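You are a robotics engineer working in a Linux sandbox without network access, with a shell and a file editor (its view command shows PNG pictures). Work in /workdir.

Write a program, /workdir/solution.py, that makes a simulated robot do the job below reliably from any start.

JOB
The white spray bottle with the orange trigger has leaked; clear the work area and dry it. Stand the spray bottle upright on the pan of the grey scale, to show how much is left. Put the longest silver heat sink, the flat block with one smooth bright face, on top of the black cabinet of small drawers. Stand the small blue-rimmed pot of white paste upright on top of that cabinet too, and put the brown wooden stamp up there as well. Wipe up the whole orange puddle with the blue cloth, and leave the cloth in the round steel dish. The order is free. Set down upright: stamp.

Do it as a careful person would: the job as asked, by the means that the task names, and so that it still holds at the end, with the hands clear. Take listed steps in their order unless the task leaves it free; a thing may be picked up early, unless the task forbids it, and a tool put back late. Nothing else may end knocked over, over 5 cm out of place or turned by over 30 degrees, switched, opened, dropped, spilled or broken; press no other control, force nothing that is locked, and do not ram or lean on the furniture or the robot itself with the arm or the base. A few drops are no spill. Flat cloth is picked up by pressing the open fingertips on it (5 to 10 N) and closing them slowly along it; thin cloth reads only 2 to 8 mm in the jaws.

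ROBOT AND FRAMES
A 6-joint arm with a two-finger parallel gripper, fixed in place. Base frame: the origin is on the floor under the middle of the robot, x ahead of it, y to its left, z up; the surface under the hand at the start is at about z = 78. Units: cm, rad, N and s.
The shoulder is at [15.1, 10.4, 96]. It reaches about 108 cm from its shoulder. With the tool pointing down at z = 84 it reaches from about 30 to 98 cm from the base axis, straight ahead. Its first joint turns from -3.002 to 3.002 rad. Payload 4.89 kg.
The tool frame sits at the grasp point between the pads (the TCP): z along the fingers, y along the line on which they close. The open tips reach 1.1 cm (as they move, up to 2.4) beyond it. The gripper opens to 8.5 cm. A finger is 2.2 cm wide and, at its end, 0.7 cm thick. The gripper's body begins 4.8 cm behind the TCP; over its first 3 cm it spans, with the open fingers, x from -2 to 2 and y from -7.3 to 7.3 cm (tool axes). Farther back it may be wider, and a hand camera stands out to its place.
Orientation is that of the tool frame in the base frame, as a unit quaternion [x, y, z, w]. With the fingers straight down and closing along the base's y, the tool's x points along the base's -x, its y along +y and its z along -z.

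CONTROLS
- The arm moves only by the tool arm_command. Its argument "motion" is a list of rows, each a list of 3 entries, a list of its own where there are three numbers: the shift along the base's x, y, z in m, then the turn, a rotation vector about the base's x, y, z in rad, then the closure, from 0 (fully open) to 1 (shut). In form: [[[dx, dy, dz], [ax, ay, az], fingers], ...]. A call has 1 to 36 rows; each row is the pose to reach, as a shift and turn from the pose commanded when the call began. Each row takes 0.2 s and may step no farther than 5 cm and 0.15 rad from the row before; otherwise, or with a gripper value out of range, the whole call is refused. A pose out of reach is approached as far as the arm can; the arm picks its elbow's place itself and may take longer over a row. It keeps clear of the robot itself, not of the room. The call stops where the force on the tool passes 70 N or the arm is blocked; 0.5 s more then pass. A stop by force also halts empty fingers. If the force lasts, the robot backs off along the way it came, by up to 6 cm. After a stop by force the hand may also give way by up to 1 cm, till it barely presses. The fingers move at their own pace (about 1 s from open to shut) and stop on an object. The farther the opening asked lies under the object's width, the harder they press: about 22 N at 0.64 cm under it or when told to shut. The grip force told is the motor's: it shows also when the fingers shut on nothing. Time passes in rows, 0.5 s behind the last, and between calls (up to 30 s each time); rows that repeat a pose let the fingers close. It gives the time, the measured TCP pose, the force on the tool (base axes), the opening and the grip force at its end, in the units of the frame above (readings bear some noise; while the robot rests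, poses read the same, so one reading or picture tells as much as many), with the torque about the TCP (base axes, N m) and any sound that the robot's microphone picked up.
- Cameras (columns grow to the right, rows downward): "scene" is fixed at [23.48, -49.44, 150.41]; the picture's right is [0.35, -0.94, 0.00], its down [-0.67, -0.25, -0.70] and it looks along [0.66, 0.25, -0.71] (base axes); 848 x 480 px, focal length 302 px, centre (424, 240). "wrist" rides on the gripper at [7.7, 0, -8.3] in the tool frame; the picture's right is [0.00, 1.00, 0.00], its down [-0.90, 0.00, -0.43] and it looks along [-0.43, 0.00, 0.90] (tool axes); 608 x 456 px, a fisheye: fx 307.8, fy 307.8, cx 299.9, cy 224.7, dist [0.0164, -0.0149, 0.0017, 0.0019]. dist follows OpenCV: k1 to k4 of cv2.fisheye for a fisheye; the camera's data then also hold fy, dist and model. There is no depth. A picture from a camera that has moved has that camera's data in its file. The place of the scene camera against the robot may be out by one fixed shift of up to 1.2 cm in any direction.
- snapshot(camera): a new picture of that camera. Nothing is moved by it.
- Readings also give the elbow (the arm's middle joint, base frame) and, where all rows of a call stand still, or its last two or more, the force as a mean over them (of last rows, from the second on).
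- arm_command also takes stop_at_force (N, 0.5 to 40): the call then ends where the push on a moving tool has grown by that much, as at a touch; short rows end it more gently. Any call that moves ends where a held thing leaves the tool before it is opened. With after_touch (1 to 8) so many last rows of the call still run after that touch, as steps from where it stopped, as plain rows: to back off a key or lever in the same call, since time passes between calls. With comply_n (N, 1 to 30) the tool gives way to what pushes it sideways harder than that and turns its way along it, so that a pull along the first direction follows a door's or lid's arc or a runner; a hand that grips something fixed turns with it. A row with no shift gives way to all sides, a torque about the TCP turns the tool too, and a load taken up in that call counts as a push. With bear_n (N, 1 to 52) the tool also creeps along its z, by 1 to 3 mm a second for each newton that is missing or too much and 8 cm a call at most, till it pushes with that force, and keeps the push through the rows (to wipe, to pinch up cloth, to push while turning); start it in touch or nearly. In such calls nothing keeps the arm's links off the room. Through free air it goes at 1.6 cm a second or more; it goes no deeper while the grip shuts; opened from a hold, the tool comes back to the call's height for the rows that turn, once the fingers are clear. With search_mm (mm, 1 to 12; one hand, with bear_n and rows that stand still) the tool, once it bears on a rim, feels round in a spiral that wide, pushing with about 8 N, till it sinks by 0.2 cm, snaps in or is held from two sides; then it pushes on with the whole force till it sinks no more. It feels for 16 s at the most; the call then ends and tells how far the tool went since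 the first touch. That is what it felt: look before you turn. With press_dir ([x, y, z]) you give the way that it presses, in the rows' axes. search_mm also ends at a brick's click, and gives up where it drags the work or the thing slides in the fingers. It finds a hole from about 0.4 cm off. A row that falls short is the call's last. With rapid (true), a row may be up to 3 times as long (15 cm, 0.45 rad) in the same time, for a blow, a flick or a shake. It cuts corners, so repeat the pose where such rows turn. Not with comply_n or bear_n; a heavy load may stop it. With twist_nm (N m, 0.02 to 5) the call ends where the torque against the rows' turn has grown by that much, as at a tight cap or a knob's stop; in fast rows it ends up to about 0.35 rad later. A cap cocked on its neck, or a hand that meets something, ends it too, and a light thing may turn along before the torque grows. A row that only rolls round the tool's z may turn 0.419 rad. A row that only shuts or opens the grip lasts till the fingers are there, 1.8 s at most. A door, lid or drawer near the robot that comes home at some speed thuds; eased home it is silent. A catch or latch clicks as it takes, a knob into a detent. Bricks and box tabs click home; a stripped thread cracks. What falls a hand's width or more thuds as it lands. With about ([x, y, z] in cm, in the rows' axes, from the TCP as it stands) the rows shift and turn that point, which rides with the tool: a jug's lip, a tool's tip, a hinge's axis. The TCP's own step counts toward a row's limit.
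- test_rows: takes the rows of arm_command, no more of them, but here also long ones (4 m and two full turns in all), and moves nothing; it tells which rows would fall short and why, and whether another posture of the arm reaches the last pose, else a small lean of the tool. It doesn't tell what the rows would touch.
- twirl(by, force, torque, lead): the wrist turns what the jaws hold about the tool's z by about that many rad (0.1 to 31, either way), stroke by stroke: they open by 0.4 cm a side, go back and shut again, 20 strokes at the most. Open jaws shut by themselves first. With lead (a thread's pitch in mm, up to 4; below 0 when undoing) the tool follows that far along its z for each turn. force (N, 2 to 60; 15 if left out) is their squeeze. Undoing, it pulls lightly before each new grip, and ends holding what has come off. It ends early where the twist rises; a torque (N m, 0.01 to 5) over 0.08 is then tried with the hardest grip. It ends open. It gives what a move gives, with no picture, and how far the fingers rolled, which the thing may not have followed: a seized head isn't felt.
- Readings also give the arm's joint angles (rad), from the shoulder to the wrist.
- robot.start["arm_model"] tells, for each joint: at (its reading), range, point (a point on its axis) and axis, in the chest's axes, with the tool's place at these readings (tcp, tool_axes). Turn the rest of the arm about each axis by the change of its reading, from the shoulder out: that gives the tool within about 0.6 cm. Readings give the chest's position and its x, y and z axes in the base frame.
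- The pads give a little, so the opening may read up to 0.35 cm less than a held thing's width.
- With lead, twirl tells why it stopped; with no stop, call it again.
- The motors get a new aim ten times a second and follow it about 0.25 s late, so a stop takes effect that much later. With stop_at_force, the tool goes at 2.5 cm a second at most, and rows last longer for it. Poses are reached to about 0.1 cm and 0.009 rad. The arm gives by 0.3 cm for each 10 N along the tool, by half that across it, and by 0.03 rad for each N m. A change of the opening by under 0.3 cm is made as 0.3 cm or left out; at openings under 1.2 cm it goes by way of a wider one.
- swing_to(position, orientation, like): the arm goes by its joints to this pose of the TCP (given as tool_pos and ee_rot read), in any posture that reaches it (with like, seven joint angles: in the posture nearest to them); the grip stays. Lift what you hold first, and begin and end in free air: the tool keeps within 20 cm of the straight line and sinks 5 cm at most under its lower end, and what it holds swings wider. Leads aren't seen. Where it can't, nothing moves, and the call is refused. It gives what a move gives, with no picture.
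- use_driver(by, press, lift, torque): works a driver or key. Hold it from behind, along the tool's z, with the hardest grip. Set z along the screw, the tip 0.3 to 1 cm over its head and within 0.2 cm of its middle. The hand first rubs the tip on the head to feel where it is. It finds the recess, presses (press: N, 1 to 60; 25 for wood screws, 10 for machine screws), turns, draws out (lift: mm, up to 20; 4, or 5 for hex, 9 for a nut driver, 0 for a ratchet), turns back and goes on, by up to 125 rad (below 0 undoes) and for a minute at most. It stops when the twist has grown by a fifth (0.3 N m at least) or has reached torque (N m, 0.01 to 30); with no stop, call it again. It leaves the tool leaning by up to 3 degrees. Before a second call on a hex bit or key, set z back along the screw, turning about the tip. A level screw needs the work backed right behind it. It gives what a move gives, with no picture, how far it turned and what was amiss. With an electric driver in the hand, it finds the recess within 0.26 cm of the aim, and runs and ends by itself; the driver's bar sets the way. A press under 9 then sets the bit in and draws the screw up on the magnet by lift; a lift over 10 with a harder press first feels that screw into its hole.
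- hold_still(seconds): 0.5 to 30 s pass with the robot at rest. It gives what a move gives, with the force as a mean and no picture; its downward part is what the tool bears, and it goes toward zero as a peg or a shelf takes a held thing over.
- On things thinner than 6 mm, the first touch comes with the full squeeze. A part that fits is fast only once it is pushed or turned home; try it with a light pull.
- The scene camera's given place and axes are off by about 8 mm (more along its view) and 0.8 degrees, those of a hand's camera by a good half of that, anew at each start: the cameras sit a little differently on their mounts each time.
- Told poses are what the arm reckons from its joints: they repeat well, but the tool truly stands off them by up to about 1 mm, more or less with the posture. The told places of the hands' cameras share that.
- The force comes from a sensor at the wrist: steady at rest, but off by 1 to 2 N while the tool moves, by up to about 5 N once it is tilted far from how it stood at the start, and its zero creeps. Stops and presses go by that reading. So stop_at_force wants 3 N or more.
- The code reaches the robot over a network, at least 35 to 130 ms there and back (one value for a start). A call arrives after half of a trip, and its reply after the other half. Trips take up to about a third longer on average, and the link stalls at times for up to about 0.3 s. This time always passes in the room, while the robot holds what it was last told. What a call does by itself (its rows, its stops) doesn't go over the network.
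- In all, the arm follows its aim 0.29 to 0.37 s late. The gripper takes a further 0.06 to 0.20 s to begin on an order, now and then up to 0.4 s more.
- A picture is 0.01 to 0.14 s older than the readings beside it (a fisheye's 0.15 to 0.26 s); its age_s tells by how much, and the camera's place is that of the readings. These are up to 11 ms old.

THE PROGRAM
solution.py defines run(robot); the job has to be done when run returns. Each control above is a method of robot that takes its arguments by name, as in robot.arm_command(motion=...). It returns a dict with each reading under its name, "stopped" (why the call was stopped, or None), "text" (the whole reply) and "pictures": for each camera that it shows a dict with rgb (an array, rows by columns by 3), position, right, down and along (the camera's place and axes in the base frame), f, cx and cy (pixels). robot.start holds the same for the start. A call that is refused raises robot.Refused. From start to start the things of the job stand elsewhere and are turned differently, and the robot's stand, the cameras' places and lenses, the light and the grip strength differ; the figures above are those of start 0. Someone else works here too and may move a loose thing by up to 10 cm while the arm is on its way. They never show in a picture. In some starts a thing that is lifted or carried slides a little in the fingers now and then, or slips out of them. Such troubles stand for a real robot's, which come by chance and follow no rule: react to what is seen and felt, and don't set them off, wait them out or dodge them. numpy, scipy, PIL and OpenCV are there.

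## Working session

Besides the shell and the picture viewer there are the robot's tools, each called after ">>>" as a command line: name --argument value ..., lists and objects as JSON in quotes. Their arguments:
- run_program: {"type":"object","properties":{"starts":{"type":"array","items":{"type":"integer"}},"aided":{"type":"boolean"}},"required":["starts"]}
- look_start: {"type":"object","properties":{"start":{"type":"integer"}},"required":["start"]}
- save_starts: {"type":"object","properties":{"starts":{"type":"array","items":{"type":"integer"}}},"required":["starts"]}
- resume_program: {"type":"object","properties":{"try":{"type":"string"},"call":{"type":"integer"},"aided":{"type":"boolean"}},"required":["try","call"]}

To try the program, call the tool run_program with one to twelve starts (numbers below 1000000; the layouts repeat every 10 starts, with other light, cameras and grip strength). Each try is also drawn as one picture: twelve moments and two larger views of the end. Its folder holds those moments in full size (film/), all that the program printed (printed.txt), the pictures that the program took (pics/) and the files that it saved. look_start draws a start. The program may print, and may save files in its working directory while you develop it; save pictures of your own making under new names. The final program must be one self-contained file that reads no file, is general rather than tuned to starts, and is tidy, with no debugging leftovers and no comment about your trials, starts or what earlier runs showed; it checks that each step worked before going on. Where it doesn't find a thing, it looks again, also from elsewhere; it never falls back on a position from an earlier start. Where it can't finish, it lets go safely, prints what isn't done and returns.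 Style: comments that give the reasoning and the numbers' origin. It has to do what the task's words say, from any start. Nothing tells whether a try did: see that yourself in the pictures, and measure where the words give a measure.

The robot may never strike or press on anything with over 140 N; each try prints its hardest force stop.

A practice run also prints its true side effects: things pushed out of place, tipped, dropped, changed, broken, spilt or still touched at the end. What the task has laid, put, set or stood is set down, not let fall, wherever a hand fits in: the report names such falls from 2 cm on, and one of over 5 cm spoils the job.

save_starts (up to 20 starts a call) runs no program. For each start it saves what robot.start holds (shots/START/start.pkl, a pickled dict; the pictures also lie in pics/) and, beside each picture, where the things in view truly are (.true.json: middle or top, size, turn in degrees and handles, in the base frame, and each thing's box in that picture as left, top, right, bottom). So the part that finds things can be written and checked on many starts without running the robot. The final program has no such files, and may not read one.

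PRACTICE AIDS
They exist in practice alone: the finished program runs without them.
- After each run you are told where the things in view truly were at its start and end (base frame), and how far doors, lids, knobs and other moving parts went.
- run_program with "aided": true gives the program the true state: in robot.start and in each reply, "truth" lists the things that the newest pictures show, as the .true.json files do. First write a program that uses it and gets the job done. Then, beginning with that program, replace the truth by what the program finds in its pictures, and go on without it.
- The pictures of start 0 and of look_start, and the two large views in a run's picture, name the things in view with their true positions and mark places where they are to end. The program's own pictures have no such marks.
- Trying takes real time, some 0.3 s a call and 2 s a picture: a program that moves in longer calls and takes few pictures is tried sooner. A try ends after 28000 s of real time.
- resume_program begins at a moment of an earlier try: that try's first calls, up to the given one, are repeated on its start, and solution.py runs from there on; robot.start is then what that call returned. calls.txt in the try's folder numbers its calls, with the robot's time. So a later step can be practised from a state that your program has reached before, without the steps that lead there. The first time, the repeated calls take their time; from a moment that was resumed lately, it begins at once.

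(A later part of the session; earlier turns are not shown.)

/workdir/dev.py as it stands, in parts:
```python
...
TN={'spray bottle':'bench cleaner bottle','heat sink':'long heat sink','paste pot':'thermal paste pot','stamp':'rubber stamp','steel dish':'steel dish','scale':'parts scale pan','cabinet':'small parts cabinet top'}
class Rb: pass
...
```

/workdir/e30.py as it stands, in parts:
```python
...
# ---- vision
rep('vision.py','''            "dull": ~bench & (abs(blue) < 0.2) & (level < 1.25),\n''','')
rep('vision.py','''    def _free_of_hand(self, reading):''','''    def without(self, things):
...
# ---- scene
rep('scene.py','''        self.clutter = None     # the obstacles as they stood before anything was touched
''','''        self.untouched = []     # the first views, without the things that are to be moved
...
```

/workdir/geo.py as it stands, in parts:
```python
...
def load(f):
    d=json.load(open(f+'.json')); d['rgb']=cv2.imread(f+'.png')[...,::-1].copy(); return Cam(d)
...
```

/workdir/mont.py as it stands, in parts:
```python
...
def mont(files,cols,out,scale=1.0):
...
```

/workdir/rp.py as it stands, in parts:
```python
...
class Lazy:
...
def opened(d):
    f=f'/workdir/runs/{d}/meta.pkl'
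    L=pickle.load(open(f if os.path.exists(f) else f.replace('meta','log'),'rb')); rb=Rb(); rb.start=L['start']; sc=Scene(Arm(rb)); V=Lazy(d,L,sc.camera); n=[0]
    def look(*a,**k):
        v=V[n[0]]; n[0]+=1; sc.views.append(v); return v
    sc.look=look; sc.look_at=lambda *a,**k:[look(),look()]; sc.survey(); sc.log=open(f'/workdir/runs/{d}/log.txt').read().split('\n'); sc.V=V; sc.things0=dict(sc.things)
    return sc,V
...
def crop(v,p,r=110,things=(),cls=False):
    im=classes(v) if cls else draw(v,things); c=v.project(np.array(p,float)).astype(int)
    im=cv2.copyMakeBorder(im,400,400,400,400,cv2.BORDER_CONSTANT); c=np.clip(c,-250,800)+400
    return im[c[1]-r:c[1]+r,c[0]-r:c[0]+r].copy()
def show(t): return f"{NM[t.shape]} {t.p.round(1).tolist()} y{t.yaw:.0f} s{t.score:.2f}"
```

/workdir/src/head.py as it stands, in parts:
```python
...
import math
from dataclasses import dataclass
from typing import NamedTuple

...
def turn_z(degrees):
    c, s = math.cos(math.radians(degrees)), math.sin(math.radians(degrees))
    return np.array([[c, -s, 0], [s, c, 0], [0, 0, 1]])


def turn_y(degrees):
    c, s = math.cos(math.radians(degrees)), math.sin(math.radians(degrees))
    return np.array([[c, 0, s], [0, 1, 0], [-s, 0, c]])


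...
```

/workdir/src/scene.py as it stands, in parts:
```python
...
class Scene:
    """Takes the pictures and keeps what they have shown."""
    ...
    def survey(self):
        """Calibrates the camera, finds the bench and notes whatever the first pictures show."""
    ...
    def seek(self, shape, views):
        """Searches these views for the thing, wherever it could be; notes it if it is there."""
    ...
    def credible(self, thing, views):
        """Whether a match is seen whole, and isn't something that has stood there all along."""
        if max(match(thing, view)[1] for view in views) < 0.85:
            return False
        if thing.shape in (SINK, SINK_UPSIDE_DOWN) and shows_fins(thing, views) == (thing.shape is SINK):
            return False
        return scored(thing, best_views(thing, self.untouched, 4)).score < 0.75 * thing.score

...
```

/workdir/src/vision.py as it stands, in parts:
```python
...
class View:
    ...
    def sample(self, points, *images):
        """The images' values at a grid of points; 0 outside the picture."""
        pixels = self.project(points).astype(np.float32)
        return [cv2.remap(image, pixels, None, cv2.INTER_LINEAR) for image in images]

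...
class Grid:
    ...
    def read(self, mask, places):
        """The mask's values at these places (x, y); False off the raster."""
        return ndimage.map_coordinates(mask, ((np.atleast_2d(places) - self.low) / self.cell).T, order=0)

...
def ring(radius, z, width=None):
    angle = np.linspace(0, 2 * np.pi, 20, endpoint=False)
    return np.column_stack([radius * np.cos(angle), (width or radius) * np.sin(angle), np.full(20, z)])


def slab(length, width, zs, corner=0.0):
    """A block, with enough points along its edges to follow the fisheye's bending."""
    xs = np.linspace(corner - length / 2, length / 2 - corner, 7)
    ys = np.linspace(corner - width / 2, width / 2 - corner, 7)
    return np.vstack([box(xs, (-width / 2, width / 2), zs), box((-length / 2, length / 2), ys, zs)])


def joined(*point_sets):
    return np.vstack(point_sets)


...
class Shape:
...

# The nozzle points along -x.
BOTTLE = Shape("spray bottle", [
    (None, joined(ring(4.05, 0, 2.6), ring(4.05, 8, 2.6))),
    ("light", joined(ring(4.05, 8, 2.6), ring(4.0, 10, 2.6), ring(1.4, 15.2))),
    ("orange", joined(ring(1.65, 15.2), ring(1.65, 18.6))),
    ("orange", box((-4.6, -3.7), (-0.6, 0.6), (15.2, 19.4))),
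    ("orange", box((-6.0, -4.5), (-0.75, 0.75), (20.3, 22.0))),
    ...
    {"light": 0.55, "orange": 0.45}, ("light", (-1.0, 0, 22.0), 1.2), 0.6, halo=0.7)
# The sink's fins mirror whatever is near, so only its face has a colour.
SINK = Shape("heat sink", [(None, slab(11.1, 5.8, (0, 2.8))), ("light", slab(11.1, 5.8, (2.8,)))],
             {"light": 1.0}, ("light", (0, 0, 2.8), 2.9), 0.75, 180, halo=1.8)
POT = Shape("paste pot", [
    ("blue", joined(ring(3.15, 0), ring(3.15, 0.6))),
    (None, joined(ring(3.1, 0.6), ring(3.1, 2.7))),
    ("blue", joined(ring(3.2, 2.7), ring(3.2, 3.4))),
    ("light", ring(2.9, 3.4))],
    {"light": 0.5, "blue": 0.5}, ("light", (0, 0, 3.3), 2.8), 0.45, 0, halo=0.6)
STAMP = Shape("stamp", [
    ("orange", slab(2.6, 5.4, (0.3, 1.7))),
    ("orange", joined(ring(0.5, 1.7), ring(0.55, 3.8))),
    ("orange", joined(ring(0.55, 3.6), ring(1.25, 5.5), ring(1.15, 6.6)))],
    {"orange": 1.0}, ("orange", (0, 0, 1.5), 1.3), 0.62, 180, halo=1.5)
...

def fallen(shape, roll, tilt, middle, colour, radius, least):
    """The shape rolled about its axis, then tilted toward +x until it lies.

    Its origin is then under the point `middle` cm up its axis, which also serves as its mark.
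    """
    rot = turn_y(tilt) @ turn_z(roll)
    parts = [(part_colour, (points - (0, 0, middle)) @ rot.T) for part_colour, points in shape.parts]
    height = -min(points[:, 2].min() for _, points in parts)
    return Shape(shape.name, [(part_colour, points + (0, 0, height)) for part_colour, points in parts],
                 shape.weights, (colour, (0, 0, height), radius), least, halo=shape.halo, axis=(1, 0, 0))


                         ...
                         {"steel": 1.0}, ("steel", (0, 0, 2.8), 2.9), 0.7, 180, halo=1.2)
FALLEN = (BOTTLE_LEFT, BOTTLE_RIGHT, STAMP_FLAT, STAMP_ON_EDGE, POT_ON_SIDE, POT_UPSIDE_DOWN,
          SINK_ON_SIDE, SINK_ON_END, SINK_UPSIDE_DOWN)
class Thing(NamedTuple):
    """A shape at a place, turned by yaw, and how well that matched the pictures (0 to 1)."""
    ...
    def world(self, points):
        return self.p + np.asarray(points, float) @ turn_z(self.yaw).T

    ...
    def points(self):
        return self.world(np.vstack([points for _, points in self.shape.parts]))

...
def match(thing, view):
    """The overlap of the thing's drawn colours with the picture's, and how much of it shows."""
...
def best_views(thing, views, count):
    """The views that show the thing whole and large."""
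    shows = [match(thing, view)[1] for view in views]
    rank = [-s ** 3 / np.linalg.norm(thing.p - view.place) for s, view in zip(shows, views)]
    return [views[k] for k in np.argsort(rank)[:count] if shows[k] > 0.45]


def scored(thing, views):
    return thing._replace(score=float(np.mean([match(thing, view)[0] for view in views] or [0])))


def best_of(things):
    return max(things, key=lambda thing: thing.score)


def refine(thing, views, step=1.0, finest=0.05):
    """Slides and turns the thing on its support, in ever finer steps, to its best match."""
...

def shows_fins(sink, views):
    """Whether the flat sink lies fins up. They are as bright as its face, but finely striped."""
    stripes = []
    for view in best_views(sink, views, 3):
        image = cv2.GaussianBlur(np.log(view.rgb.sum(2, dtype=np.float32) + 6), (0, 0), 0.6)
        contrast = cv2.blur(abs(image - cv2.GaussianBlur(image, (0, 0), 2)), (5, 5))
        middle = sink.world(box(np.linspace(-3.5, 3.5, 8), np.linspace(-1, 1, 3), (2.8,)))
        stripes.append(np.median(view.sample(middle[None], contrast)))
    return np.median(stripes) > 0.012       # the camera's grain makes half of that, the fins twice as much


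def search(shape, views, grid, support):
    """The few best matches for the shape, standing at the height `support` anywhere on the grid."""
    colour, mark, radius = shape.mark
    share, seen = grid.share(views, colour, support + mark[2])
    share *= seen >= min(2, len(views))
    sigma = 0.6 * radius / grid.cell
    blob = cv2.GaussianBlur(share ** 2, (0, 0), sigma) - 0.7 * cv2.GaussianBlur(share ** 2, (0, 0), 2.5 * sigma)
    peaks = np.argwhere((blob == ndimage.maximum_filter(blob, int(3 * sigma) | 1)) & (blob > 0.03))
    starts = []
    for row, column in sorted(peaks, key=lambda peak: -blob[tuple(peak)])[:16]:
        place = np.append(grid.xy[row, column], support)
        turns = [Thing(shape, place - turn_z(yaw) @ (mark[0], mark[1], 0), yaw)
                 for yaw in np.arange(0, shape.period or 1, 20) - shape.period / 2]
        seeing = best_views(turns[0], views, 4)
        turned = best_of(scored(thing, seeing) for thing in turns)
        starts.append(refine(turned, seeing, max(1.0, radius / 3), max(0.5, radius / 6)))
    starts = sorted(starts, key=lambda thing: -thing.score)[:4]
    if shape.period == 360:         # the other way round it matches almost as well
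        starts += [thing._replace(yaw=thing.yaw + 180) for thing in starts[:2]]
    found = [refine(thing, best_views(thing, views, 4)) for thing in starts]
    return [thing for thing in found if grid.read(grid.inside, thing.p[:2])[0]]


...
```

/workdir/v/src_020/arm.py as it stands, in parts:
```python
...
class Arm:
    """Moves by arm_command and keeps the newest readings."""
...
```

```bash
cd /workdir && cat > t25.py <<'E'
from rp import *
ims=[]
z=lambda im:cv2.resize(im,(300,300),interpolation=cv2.INTER_CUBIC)
for d,k,sh in (('019_start3',23,BOTTLE),('019_start7',15,BOTTLE),('019_start4',67,SINK),('019_start8',169,SINK),('019_start8',85,STAMP)):
    sc,V=opened(d); c=V[k+1].T[TN[sh.name]]['centre']; W=V[k:k+2]; out=[]
    for f in [f for f in FALLEN if f.name==sh.name]:
        for dz in ((0,1.5,3) if sh is BOTTLE else (0,)):
            st=sorted((scored(Thing(f,np.array([c[0],c[1],78+dz]),y),W) for y in range(0,360,15)),key=lambda t:-t.score)[:3]
            out.append(best_of(refine(t,W) for t in st))
    b=best_of(out); print(d,c,' | '.join(show(t) for t in sorted(out,key=lambda t:-t.score)[:4]),'shows',[round(match(b,v)[1],2) for v in W],'before',round(scored(b,best_views(b,sc.untouched,4)).score,2))
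    r=100 if sh is BOTTLE else 60
    ims+=[z(crop(v,c,r,[b],cl)) for v in W for cl in (0,1)]
mont(ims,4,'v/a.png')
E
python3 t25.py | sed 's/, /,/g'
```

```text
019_start3 [72.2,-20.7,82.0] BOTTLE_LEFT [72.3,-20.0,78.0] y53 s0.52 | BOTTLE_LEFT [71.9,-20.6,79.5] y53 s0.51 | BOTTLE_LEFT [71.3,-21.3,81.0] y53 s0.50 | BOTTLE_RIGHT [72.4,-20.1,78.0] y78 s0.46 shows [np.float64(1.0),np.float64(1.0)] before 0.09
019_start7 [46.9,-42.9,81.4] BOTTLE_RIGHT [46.2,-43.3,79.5] y125 s0.68 | BOTTLE_RIGHT [46.1,-43.2,78.0] y125 s0.67 | BOTTLE_RIGHT [46.2,-43.5,81.0] y126 s0.66 | BOTTLE_LEFT [46.2,-42.9,78.0] y123 s0.51 shows [np.float64(1.0),np.float64(1.0)] before 0.06
019_start4 [80.6,-0.7,83.5] SINK_UPSIDE_DOWN [85.1,-1.4,78.0] y1 s0.58 | SINK_ON_END [79.4,-0.2,78.0] y207 s0.34 | SINK_ON_SIDE [82.5,-2.1,78.0] y175 s0.32 shows [np.float64(1.0),np.float64(1.0)] before 0.39
019_start8 [45.3,-17.3,80.9] SINK_UPSIDE_DOWN [45.1,-17.4,78.0] y23 s0.55 | SINK_ON_SIDE [44.3,-17.7,78.0] y35 s0.45 | SINK_ON_END [44.7,-16.7,78.0] y180 s0.41 shows [np.float64(1.0),np.float64(1.0)] before 0.11
019_start8 [39.8,26.9,79.8] STAMP_FLAT [41.8,25.9,78.0] y-15 s0.52 | STAMP_ON_EDGE [40.8,26.9,78.0] y0 s0.26 shows [np.float64(0.01),np.float64(0.0)] before 0.03
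```

View /workdir/v/a.png

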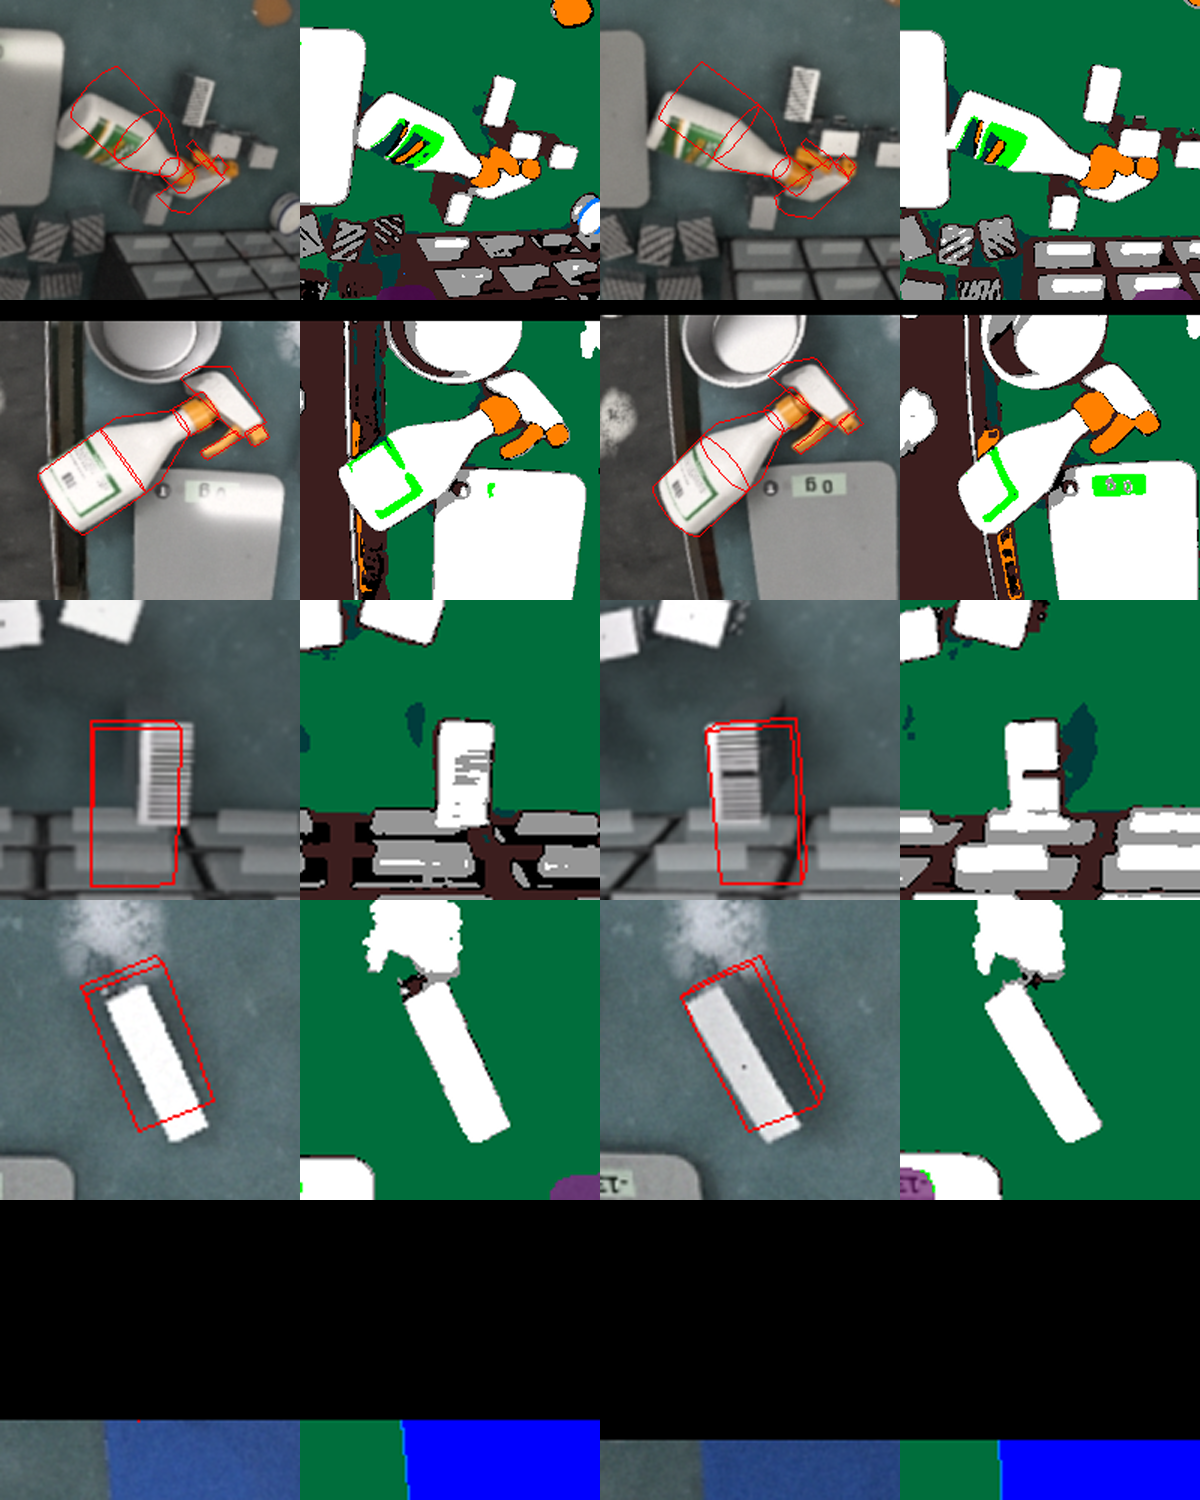

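```bash
cd /workdir && cat > ed.py <<'E'
def rep(f,a,b):
    s=open('src/'+f).read(); assert s.count(a)==1,(f,a,s.count(a)); open('src/'+f,'w').write(s.replace(a,b))
def span(f,a,b,new):
    s=open('src/'+f).read(); i=s.index(a); j=s.index(b,i) if b else len(s); open('src/'+f,'w').write(s[:i]+new+s[j:])
E
cat > e31.py <<'E'
from ed import *
span('vision.py','def fallen(','FALLEN = ','''def fallen(shape, roll, tilt, middle, mark, least):
    """The shape rolled about its axis, then tilted toward +x until it lies.

    Its origin is then under the point `middle` cm up its axis. mark is (colour, x, radius).
    """
    rot = turn_y(tilt) @ turn_z(roll)
    parts = [(colour, (points - (0, 0, middle)) @ rot.T) for colour, points in shape.parts]
    height = -min(points[:, 2].min() for _, points in parts)
    return Shape(shape.name, [(colour, points + (0, 0, height)) for colour, points in parts], shape.weights,
                 (mark[0], (mark[1], 0, height), mark[2]), least, halo=shape.halo, axis=(1, 0, 0))


# How things can lie after a fall. Then the bottle's label shows, and the pot's white wall.
BOTTLE_LEFT, BOTTLE_RIGHT = (fallen(replace(BOTTLE, parts=[("light", BOTTLE.parts[0][1])] + BOTTLE.parts[1:]),
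                                    roll, 90, 11, ("orange", 6, 1.8), 0.48) for roll in (-90, 90))
STAMP_FLAT, STAMP_ON_EDGE = (fallen(STAMP, roll, tilt, 3, ("orange", 0, 1.3), 0.58)
                             for roll, tilt in ((0, 90), (90, 106)))
POT_ON_SIDE = fallen(replace(POT, weights={"pale": 0.5, "cloth": 0.5}, halo=1.2, parts=[
    ("cloth", joined(ring(3.15, 0), ring(3.15, 0.6))),
    ("pale", joined(ring(3.1, 0.6), ring(3.1, 2.6))),
    ("cloth", joined(ring(3.2, 2.6), ring(3.2, 3.4))),
    ("pale", ring(2.7, 3.3))]), 0, 90, 1.7, ("other", 0, 2.2), 0.5)
POT_UPSIDE_DOWN = Shape(POT.name, [(None, joined(ring(3.2, 0), ring(3.2, 2.8))), ("cloth", ring(3.15, 3.4))],
                        {"cloth": 1.0}, ("cloth", (0, 0, 3.4), 3.1), 0.7, 0, halo=2.0)
SINK_ON_SIDE = block(11.1, 2.8, 5.8, "light", 0.7)
SINK_ON_END = replace(block(2.8, 5.8, 11.1, "steel", 0.6), period=360)      # with its face toward +x
SINK_UPSIDE_DOWN = block(11.1, 5.8, 2.8, "steel", 0.7)
''')
span('vision.py',"# The sink's fins mirror",'POT = ','''SINK = block(11.1, 5.8, 2.8, "light", 0.75)
''')
rep('vision.py','''# The nozzle points along -x.''','''def block(length, width, height, colour, least):
    """The heat sink, on one of its sides. Its flanks mirror whatever is near, so only its top has a colour."""
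    return Shape("heat sink", [(None, slab(length, width, (0, height))), (colour, slab(length, width, (height,)))],
                 {colour: 1.0}, (colour, (0, 0, height), min(length, width) / 2), least, 180, halo=1.8)


# The nozzle points along -x.''')
rep('head.py','import dataclass\n','import dataclass, replace\n')
span('vision.py','def shows_fins','def search(','''def fins_agree(sink, views):
    """Whether the sink's fins are where its shape has them. From afar they are as bright as its face."""
    votes = []
    for view in best_views(sink, views, 3):
        image = cv2.GaussianBlur(np.log(view.rgb.sum(2, dtype=np.float32) + 6), (0, 0), 0.6)
        x, y = np.meshgrid(np.linspace(-1.4, 1.4, 14), np.linspace(-1.2, 1.2, 9))
        top = sink.world(np.dstack([x, y, np.full(x.shape, sink.top - sink.p[2])]))
        if sink.shape is SINK_ON_END:       # the solid plate behind the face is the brightest strip of its end
            votes.append(x[0, view.sample(top, image)[0].mean(0).argmax()] > 0)
        else:                               # the camera's grain makes a contrast of 0.006, the fins of 0.02 and more
            contrast = cv2.blur(abs(image - cv2.GaussianBlur(image, (0, 0), 2)), (5, 5))
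            votes.append((np.median(view.sample(top, contrast)) > 0.012) == (sink.shape is SINK_UPSIDE_DOWN))
    return np.mean(votes) >= 0.5


''')
rep('scene.py','''        if thing.shape in (SINK, SINK_UPSIDE_DOWN) and shows_fins(thing, views) == (thing.shape is SINK):''','''        if thing.shape in (SINK, SINK_UPSIDE_DOWN, SINK_ON_END) and not fins_agree(thing, views):''')
E
python3 e31.py; (python3 t24.py 019_start0 019_start3 019_start4 > /tmp/a.txt 2>&1 & python3 t24.py 019_start5 019_start7 019_start8 > /tmp/b.txt 2>&1; wait; cat /tmp/a.txt /tmp/b.txt | sed 's/, /,/g' | grep -v 'ok stamp'); python3 t9.py 2>&1 | head -0; cat > t26.py <<'E'
from rp import *
for s in (0,6):
    L=pickle.load(open(f'runs/015_start{s}/log.pkl','rb')); rb=Rb(); rb.start=L['start']; sc=Scene(Arm(rb)); V=Lazy('',L,sc.camera); n=[0]
    def look(*a,**k):
        v=V[n[0]]; n[0]+=1; sc.views.append(v); return v
    sc.look=look; sc.find=lambda s:None; sc.survey(); W=V[len(V)-12:]
    for k,sh in enumerate((BOTTLE,SINK,POT,STAMP)):
        c=W[0].T[TN[sh.name]]; sc.things[sh.name]=sc.things[sh.name]._replace(p=np.array([*c['centre'][:2],78]))
    for k,sh in enumerate((BOTTLE,SINK,POT,STAMP)):
        c=W[0].T[TN[sh.name]]; t=sc.seek(sh,W[3*k:3*k+2]); print(s,c['centre'],c['yaw'],c['tilt'],t and (show(t),show(refine(t,[W[3*k+2]],.6))))
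E
python3 t26.py | sed 's/, /,/g'
```

```text
start0 97 WRONG heat sink [61.9,-10.6,79.4] 0 -> SINK_UPSIDE_DOWN [67.0,6.4,78.0] y-1 s0.85 1s
start3 23 WRONG spray bottle [72.2,-20.7,82.0] 90 -> BOTTLE_LEFT [79.9,34.7,78.0] y-175 s0.54 2s
start3 52 FORM paste pot [75.2,-14.3,81.4] 51 -> POT [75.3,-14.5,78.0] y0 s0.57 1s
start4 67 ok heat sink [80.6,-0.7,83.5] 90 -> SINK_ON_END [80.4,-0.6,78.0] y-87 s0.66 2s
start5 15 ok spray bottle [46.0,-20.7,80.2] 95 -> BOTTLE_LEFT [46.9,-19.6,78.0] y140 s0.61 1s
start5 21 ok spray bottle [45.7,-12.6,80.2] 95 -> BOTTLE_LEFT [46.2,-12.2,78.0] y121 s0.67 1s
start5 75 ok heat sink [59.2,-9.7,79.4] 180 -> SINK_UPSIDE_DOWN [59.1,-9.7,78.0] y23 s0.96 1s
start7 15 ok spray bottle [46.9,-42.9,81.4] 91 -> BOTTLE_RIGHT [45.9,-43.0,78.0] y123 s0.72 1s
start7 27 ok spray bottle [52.6,-7.6,80.2] 95 -> BOTTLE_RIGHT [51.5,-8.0,78.0] y121 s0.74 1s
start7 47 ok paste pot [69.9,-12.2,81.2] 90 -> POT_ON_SIDE [69.8,-12.3,78.0] y-112 s0.68 1s
start7 87 ok heat sink [71.1,-3.5,79.4] 180 -> SINK_UPSIDE_DOWN [70.9,-3.5,78.0] y85 s0.82 2s
start8 15 ok spray bottle [58.3,-46.1,80.2] 93 -> BOTTLE_RIGHT [58.3,-47.0,78.0] y-171 s0.75 1s
start8 85 NONE stamp [39.8,26.9,79.8] 91 ->  0s
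start8 169 ok heat sink [45.3,-17.3,80.9] 90 -> SINK_ON_SIDE [45.5,-17.3,78.0] y27 s0.86 1s
0 [57.0,-16.4,80.8] 58.0 89 ('BOTTLE_RIGHT [57.6,-15.7,78.0] y-31 s0.78','BOTTLE_RIGHT [57.8,-15.8,78.0] y-31 s0.79')
0 [53.7,14.9,80.9] -74.0 90 ('SINK_ON_SIDE [53.8,14.9,78.0] y-73 s0.97','SINK_ON_SIDE [53.8,15.0,78.0] y-74 s0.98')
0 [68.7,22.0,81.2] -20.0 90 ('POT_ON_SIDE [68.5,21.9,78.0] y-112 s0.61','POT_ON_SIDE [68.7,22.0,78.0] y-109 s0.86')
0 [68.8,39.5,79.3] -90.0 91 ('STAMP_FLAT [69.2,39.5,78.0] y180 s0.91','STAMP_FLAT [69.2,39.6,78.0] y181 s0.94')
6 [57.1,-17.5,80.2] -118.0 95 ('BOTTLE_LEFT [56.4,-18.6,78.0] y-27 s0.63','BOTTLE_LEFT [56.3,-18.2,78.0] y-29 s0.57')
6 [61.3,-4.3,79.4] -86.0 0 ('SINK [61.3,-4.3,78.0] y-85 s0.99','SINK [61.4,-4.2,78.0] y-85 s0.99')
6 [60.1,15.2,79.7] 78.0 180 ('POT_UPSIDE_DOWN [60.0,15.2,78.0] y0 s0.74','POT_UPSIDE_DOWN [60.1,15.2,78.0] y0 s0.77')
6 [73.5,27.8,80.1] 90.0 106 ('STAMP_ON_EDGE [73.5,28.2,78.0] y-93 s0.81','STAMP_ON_EDGE [73.6,28.4,78.0] y-92 s0.85')
```

```bash
cd /workdir && sed -n '/view 15 /,/view 28 /p' runs/019_start5/log.txt | grep -v 'view \|look_at\|confirm' | cut -c1-125 | sed 's/, /,/g'; echo; sed -n '/view 54 /,/view 67 /p' runs/019_start0/log.txt | grep -v 'view \|look_at\|confirm\|note' | cut -c1-125 | sed 's/, /,/g'; echo;  sed -n '/view 72 /,/view 85 /p' runs/019_start0/log.txt | grep -v 'view \|look_at\|confirm\|note' | cut -c1-125 | sed 's/, /,/g'
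```

```text
  TRUE bench cleaner bottle [40.9,-24.2,89.2] -> [46.0,-20.7,80.2] yaw 44.0 tilt 95 
  TRUE long heat sink [59.9,-19.3,79.4] -> [60.2,-19.0,79.4] yaw -95.0 tilt 0 
  note BOTTLE_LEFT [46.8,-20.4,78.0] 135 0.74
  note BOTTLE_LEFT [46.7,-20.2,78.0] 135 0.72
#63 104s travel<pick<bring_up [49.2,-22.6,123.0] Fz 0.5 gap 8.52  
  note BOTTLE_LEFT [46.7,-20.1,78.0] 133 0.75
#66 108s travel<pick<bring_up [49.0,-22.6,89.6] Fz 0.4 gap 8.52  
  note BOTTLE_LEFT [46.4,-19.6,78.0] 133 0.7
#69 113s pick<bring_up [48.8,-22.2,80.6] Fz 0.8 gap 8.52  
#70 115s grip<pick<bring_up [48.8,-22.2,80.6] Fz 0.9 gap 7.92  
#71 117s pick<bring_up [48.7,-22.1,86.0] Fz -4.7 gap 7.92  
#72 119s travel<bring_up [48.0,-14.7,87.6] Fz -5.0 gap 7.92  
#73 122s set_down<bring_up [48.0,-14.8,83.1] Fz -4.3 gap 7.92  
#74 127s set_down<bring_up [47.9,-14.7,80.6] Fz -4.6 gap 7.92 STOP stopped in row 25: the force on the tool changed by as m
#75 128s set_gap<set_down<bring_up [47.9,-14.8,80.6] Fz 0.3 gap 8.52  
#76 130s set_down<bring_up [48.0,-14.8,89.6] Fz 0.0 gap 8.52  
  TRUE bench cleaner bottle [46.0,-20.7,80.2] -> [45.7,-12.6,80.2] yaw 31.0 tilt 95 
  note BOTTLE_LEFT [46.3,-12.0,78.0] 122 0.74
  note BOTTLE_LEFT [46.3,-12.3,78.0] 121 0.73
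#89 157s travel<pick<bring_up [45.8,-11.3,123.0] Fz 0.3 gap 8.52  
  note BOTTLE_LEFT [46.4,-12.5,78.0] 120 0.76
#92 161s travel<pick<bring_up [45.8,-11.6,88.4] Fz 1.0 gap 8.52  
  note BOTTLE_LEFT [46.5,-12.6,78.0] 120 0.71
#95 166s pick<bring_up [48.3,-15.7,80.6] Fz 0.7 gap 8.52  
#96 169s grip<pick<bring_up [48.4,-15.6,80.7] Fz 2.7 gap 7.96  
#97 171s pick<bring_up [46.9,-13.5,85.3] Fz -6.1 gap 7.96  
#98 176s travel<bring_up [45.0,-12.5,92.6] Fz -3.6 gap 7.96  
#99 180s set_down<bring_up [45.0,-12.6,88.1] Fz -4.1 gap 7.96  
#100 185s set_down<bring_up [45.0,-12.5,85.3] Fz -3.8 gap 7.96 STOP stopped in row 26: the force on the tool changed by as 
#101 187s set_gap<set_down<bring_up [45.0,-12.5,85.3] Fz 1.4 gap 8.52  
#102 188s set_down<bring_up [38.2,-16.4,89.6] Fz 0.9 gap 8.52  
  TRUE bench cleaner bottle [45.7,-12.6,80.2] -> [44.3,-12.0,89.2] yaw -62.0 tilt 0 

  TRUE rubber stamp [63.0,9.2,81.3] -> [66.5,8.4,80.1] yaw -10.0 tilt 106 
#227 381s travel<pick<bring_up [64.1,8.8,123.0] Fz 0.0 gap 8.53  
#230 385s travel<pick<bring_up [64.0,8.9,89.2] Fz 0.0 gap 8.53  
#233 391s pick<bring_up [67.9,8.2,81.0] Fz 0.0 gap 8.53  
#234 393s grip<pick<bring_up [67.9,8.2,81.0] Fz 0.0 gap 2.48  
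#235 395s pick<bring_up [65.8,8.6,86.1] Fz -0.3 gap 2.48  
#236 398s travel<bring_up [68.2,16.8,88.0] Fz -0.9 gap 2.48  
#237 400s set_down<bring_up [68.2,16.7,83.5] Fz -0.1 gap 2.48  
#238 406s set_down<bring_up [68.3,16.7,81.0] Fz 0.6 gap 2.48 STOP stopped in row 24: the force on the tool changed by as mu
#239 408s set_gap<set_down<bring_up [68.3,16.7,81.0] Fz 0.4 gap 8.53  
#240 410s set_down<bring_up [64.4,16.7,89.2] Fz 0.3 gap 8.53  
  TRUE rubber stamp [66.5,8.4,80.1] -> [66.9,16.7,80.1] yaw 1.0 tilt 106 
#253 432s travel<pick<bring_up [69.0,16.7,123.0] Fz -0.2 gap 8.53  
#256 436s travel<pick<bring_up [68.9,16.8,89.9] Fz 0.0 gap 8.53  
#259 442s pick<bring_up [68.9,16.8,80.8] Fz 0.2 gap 8.53  
#260 445s grip<pick<bring_up [68.9,16.8,80.8] Fz 0.0 gap 2.36  
#261 447s pick<bring_up [68.9,16.8,86.3] Fz -0.7 gap 2.36  
#262 449s travel<bring_up [63.0,9.2,87.8] Fz -0.4 gap 2.36  
#263 452s set_down<bring_up [63.0,9.3,83.3] Fz -0.6 gap 2.36  
#264 457s set_down<bring_up [63.0,9.2,80.8] Fz -0.1 gap 2.36 STOP stopped in row 25: the force on the tool changed by as mu
#265 460s set_gap<set_down<bring_up [63.0,9.2,80.8] Fz -0.2 gap 8.53  
#266 462s set_down<bring_up [63.0,9.2,89.8] Fz -0.3 gap 8.53  
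  TRUE rubber stamp [66.9,16.7,80.1] -> [60.9,9.2,80.1] yaw 0.0 tilt 106 

  TRUE rubber stamp [60.9,9.2,80.1] -> [61.0,10.0,80.1] yaw 0.0 tilt 106 
#305 531s travel<pick<bring_up [63.1,10.0,123.0] Fz -0.3 gap 8.53  
#308 536s travel<pick<bring_up [63.1,9.8,89.7] Fz -0.4 gap 8.53  
#311 542s pick<bring_up [63.0,10.0,80.8] Fz -0.2 gap 8.53  
#312 544s grip<pick<bring_up [63.0,10.0,80.8] Fz 0.1 gap 2.36  
#313 546s pick<bring_up [63.0,10.0,86.2] Fz -0.7 gap 2.36  
#314 549s travel<bring_up [46.5,-4.3,87.8] Fz -0.6 gap 2.36  
#315 551s set_down<bring_up [46.4,-4.3,83.3] Fz -0.3 gap 2.36  
#316 557s set_down<bring_up [46.5,-4.2,80.8] Fz 0.3 gap 2.36 STOP stopped in row 25: the force on the tool changed by as mu
#317 559s set_gap<set_down<bring_up [46.5,-4.2,80.8] Fz -0.3 gap 8.53  
#318 561s set_down<bring_up [46.6,-4.2,89.8] Fz -0.3 gap 8.53  
  TRUE rubber stamp [61.0,10.0,80.1] -> [44.5,-4.3,80.1] yaw 0.0 tilt 106 
#331 582s travel<pick<bring_up [55.5,-4.6,123.0] Fz -0.4 gap 8.53  
#334 587s travel<pick<bring_up [55.3,-4.1,86.3] Fz 0.0 gap 8.53  
#337 593s pick<bring_up [48.3,-4.2,80.7] Fz 0.1 gap 8.53  
#338 595s grip<pick<bring_up [48.3,-4.2,80.7] Fz 0.0 gap 2.36  
#339 598s pick<bring_up [52.2,-4.1,84.3] Fz -0.5 gap 2.36  
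#340 603s travel<bring_up [45.5,-2.7,91.6] Fz -1.3 gap 2.36  
#341 606s set_down<bring_up [45.7,-2.8,87.1] Fz -1.1 gap 2.36  
#342 611s set_down<bring_up [45.7,-2.8,84.8] Fz -0.4 gap 2.36 STOP stopped in row 21: the force on the tool changed by as m
#343 613s set_gap<set_down<bring_up [45.7,-2.8,84.8] Fz -1.1 gap 8.53  
#344 615s set_down<bring_up [42.0,3.6,90.1] Fz -0.9 gap 8.53  
  TRUE rubber stamp [44.5,-4.3,80.1] -> [46.5,-4.1,81.3] yaw 120.0 tilt 0 
```

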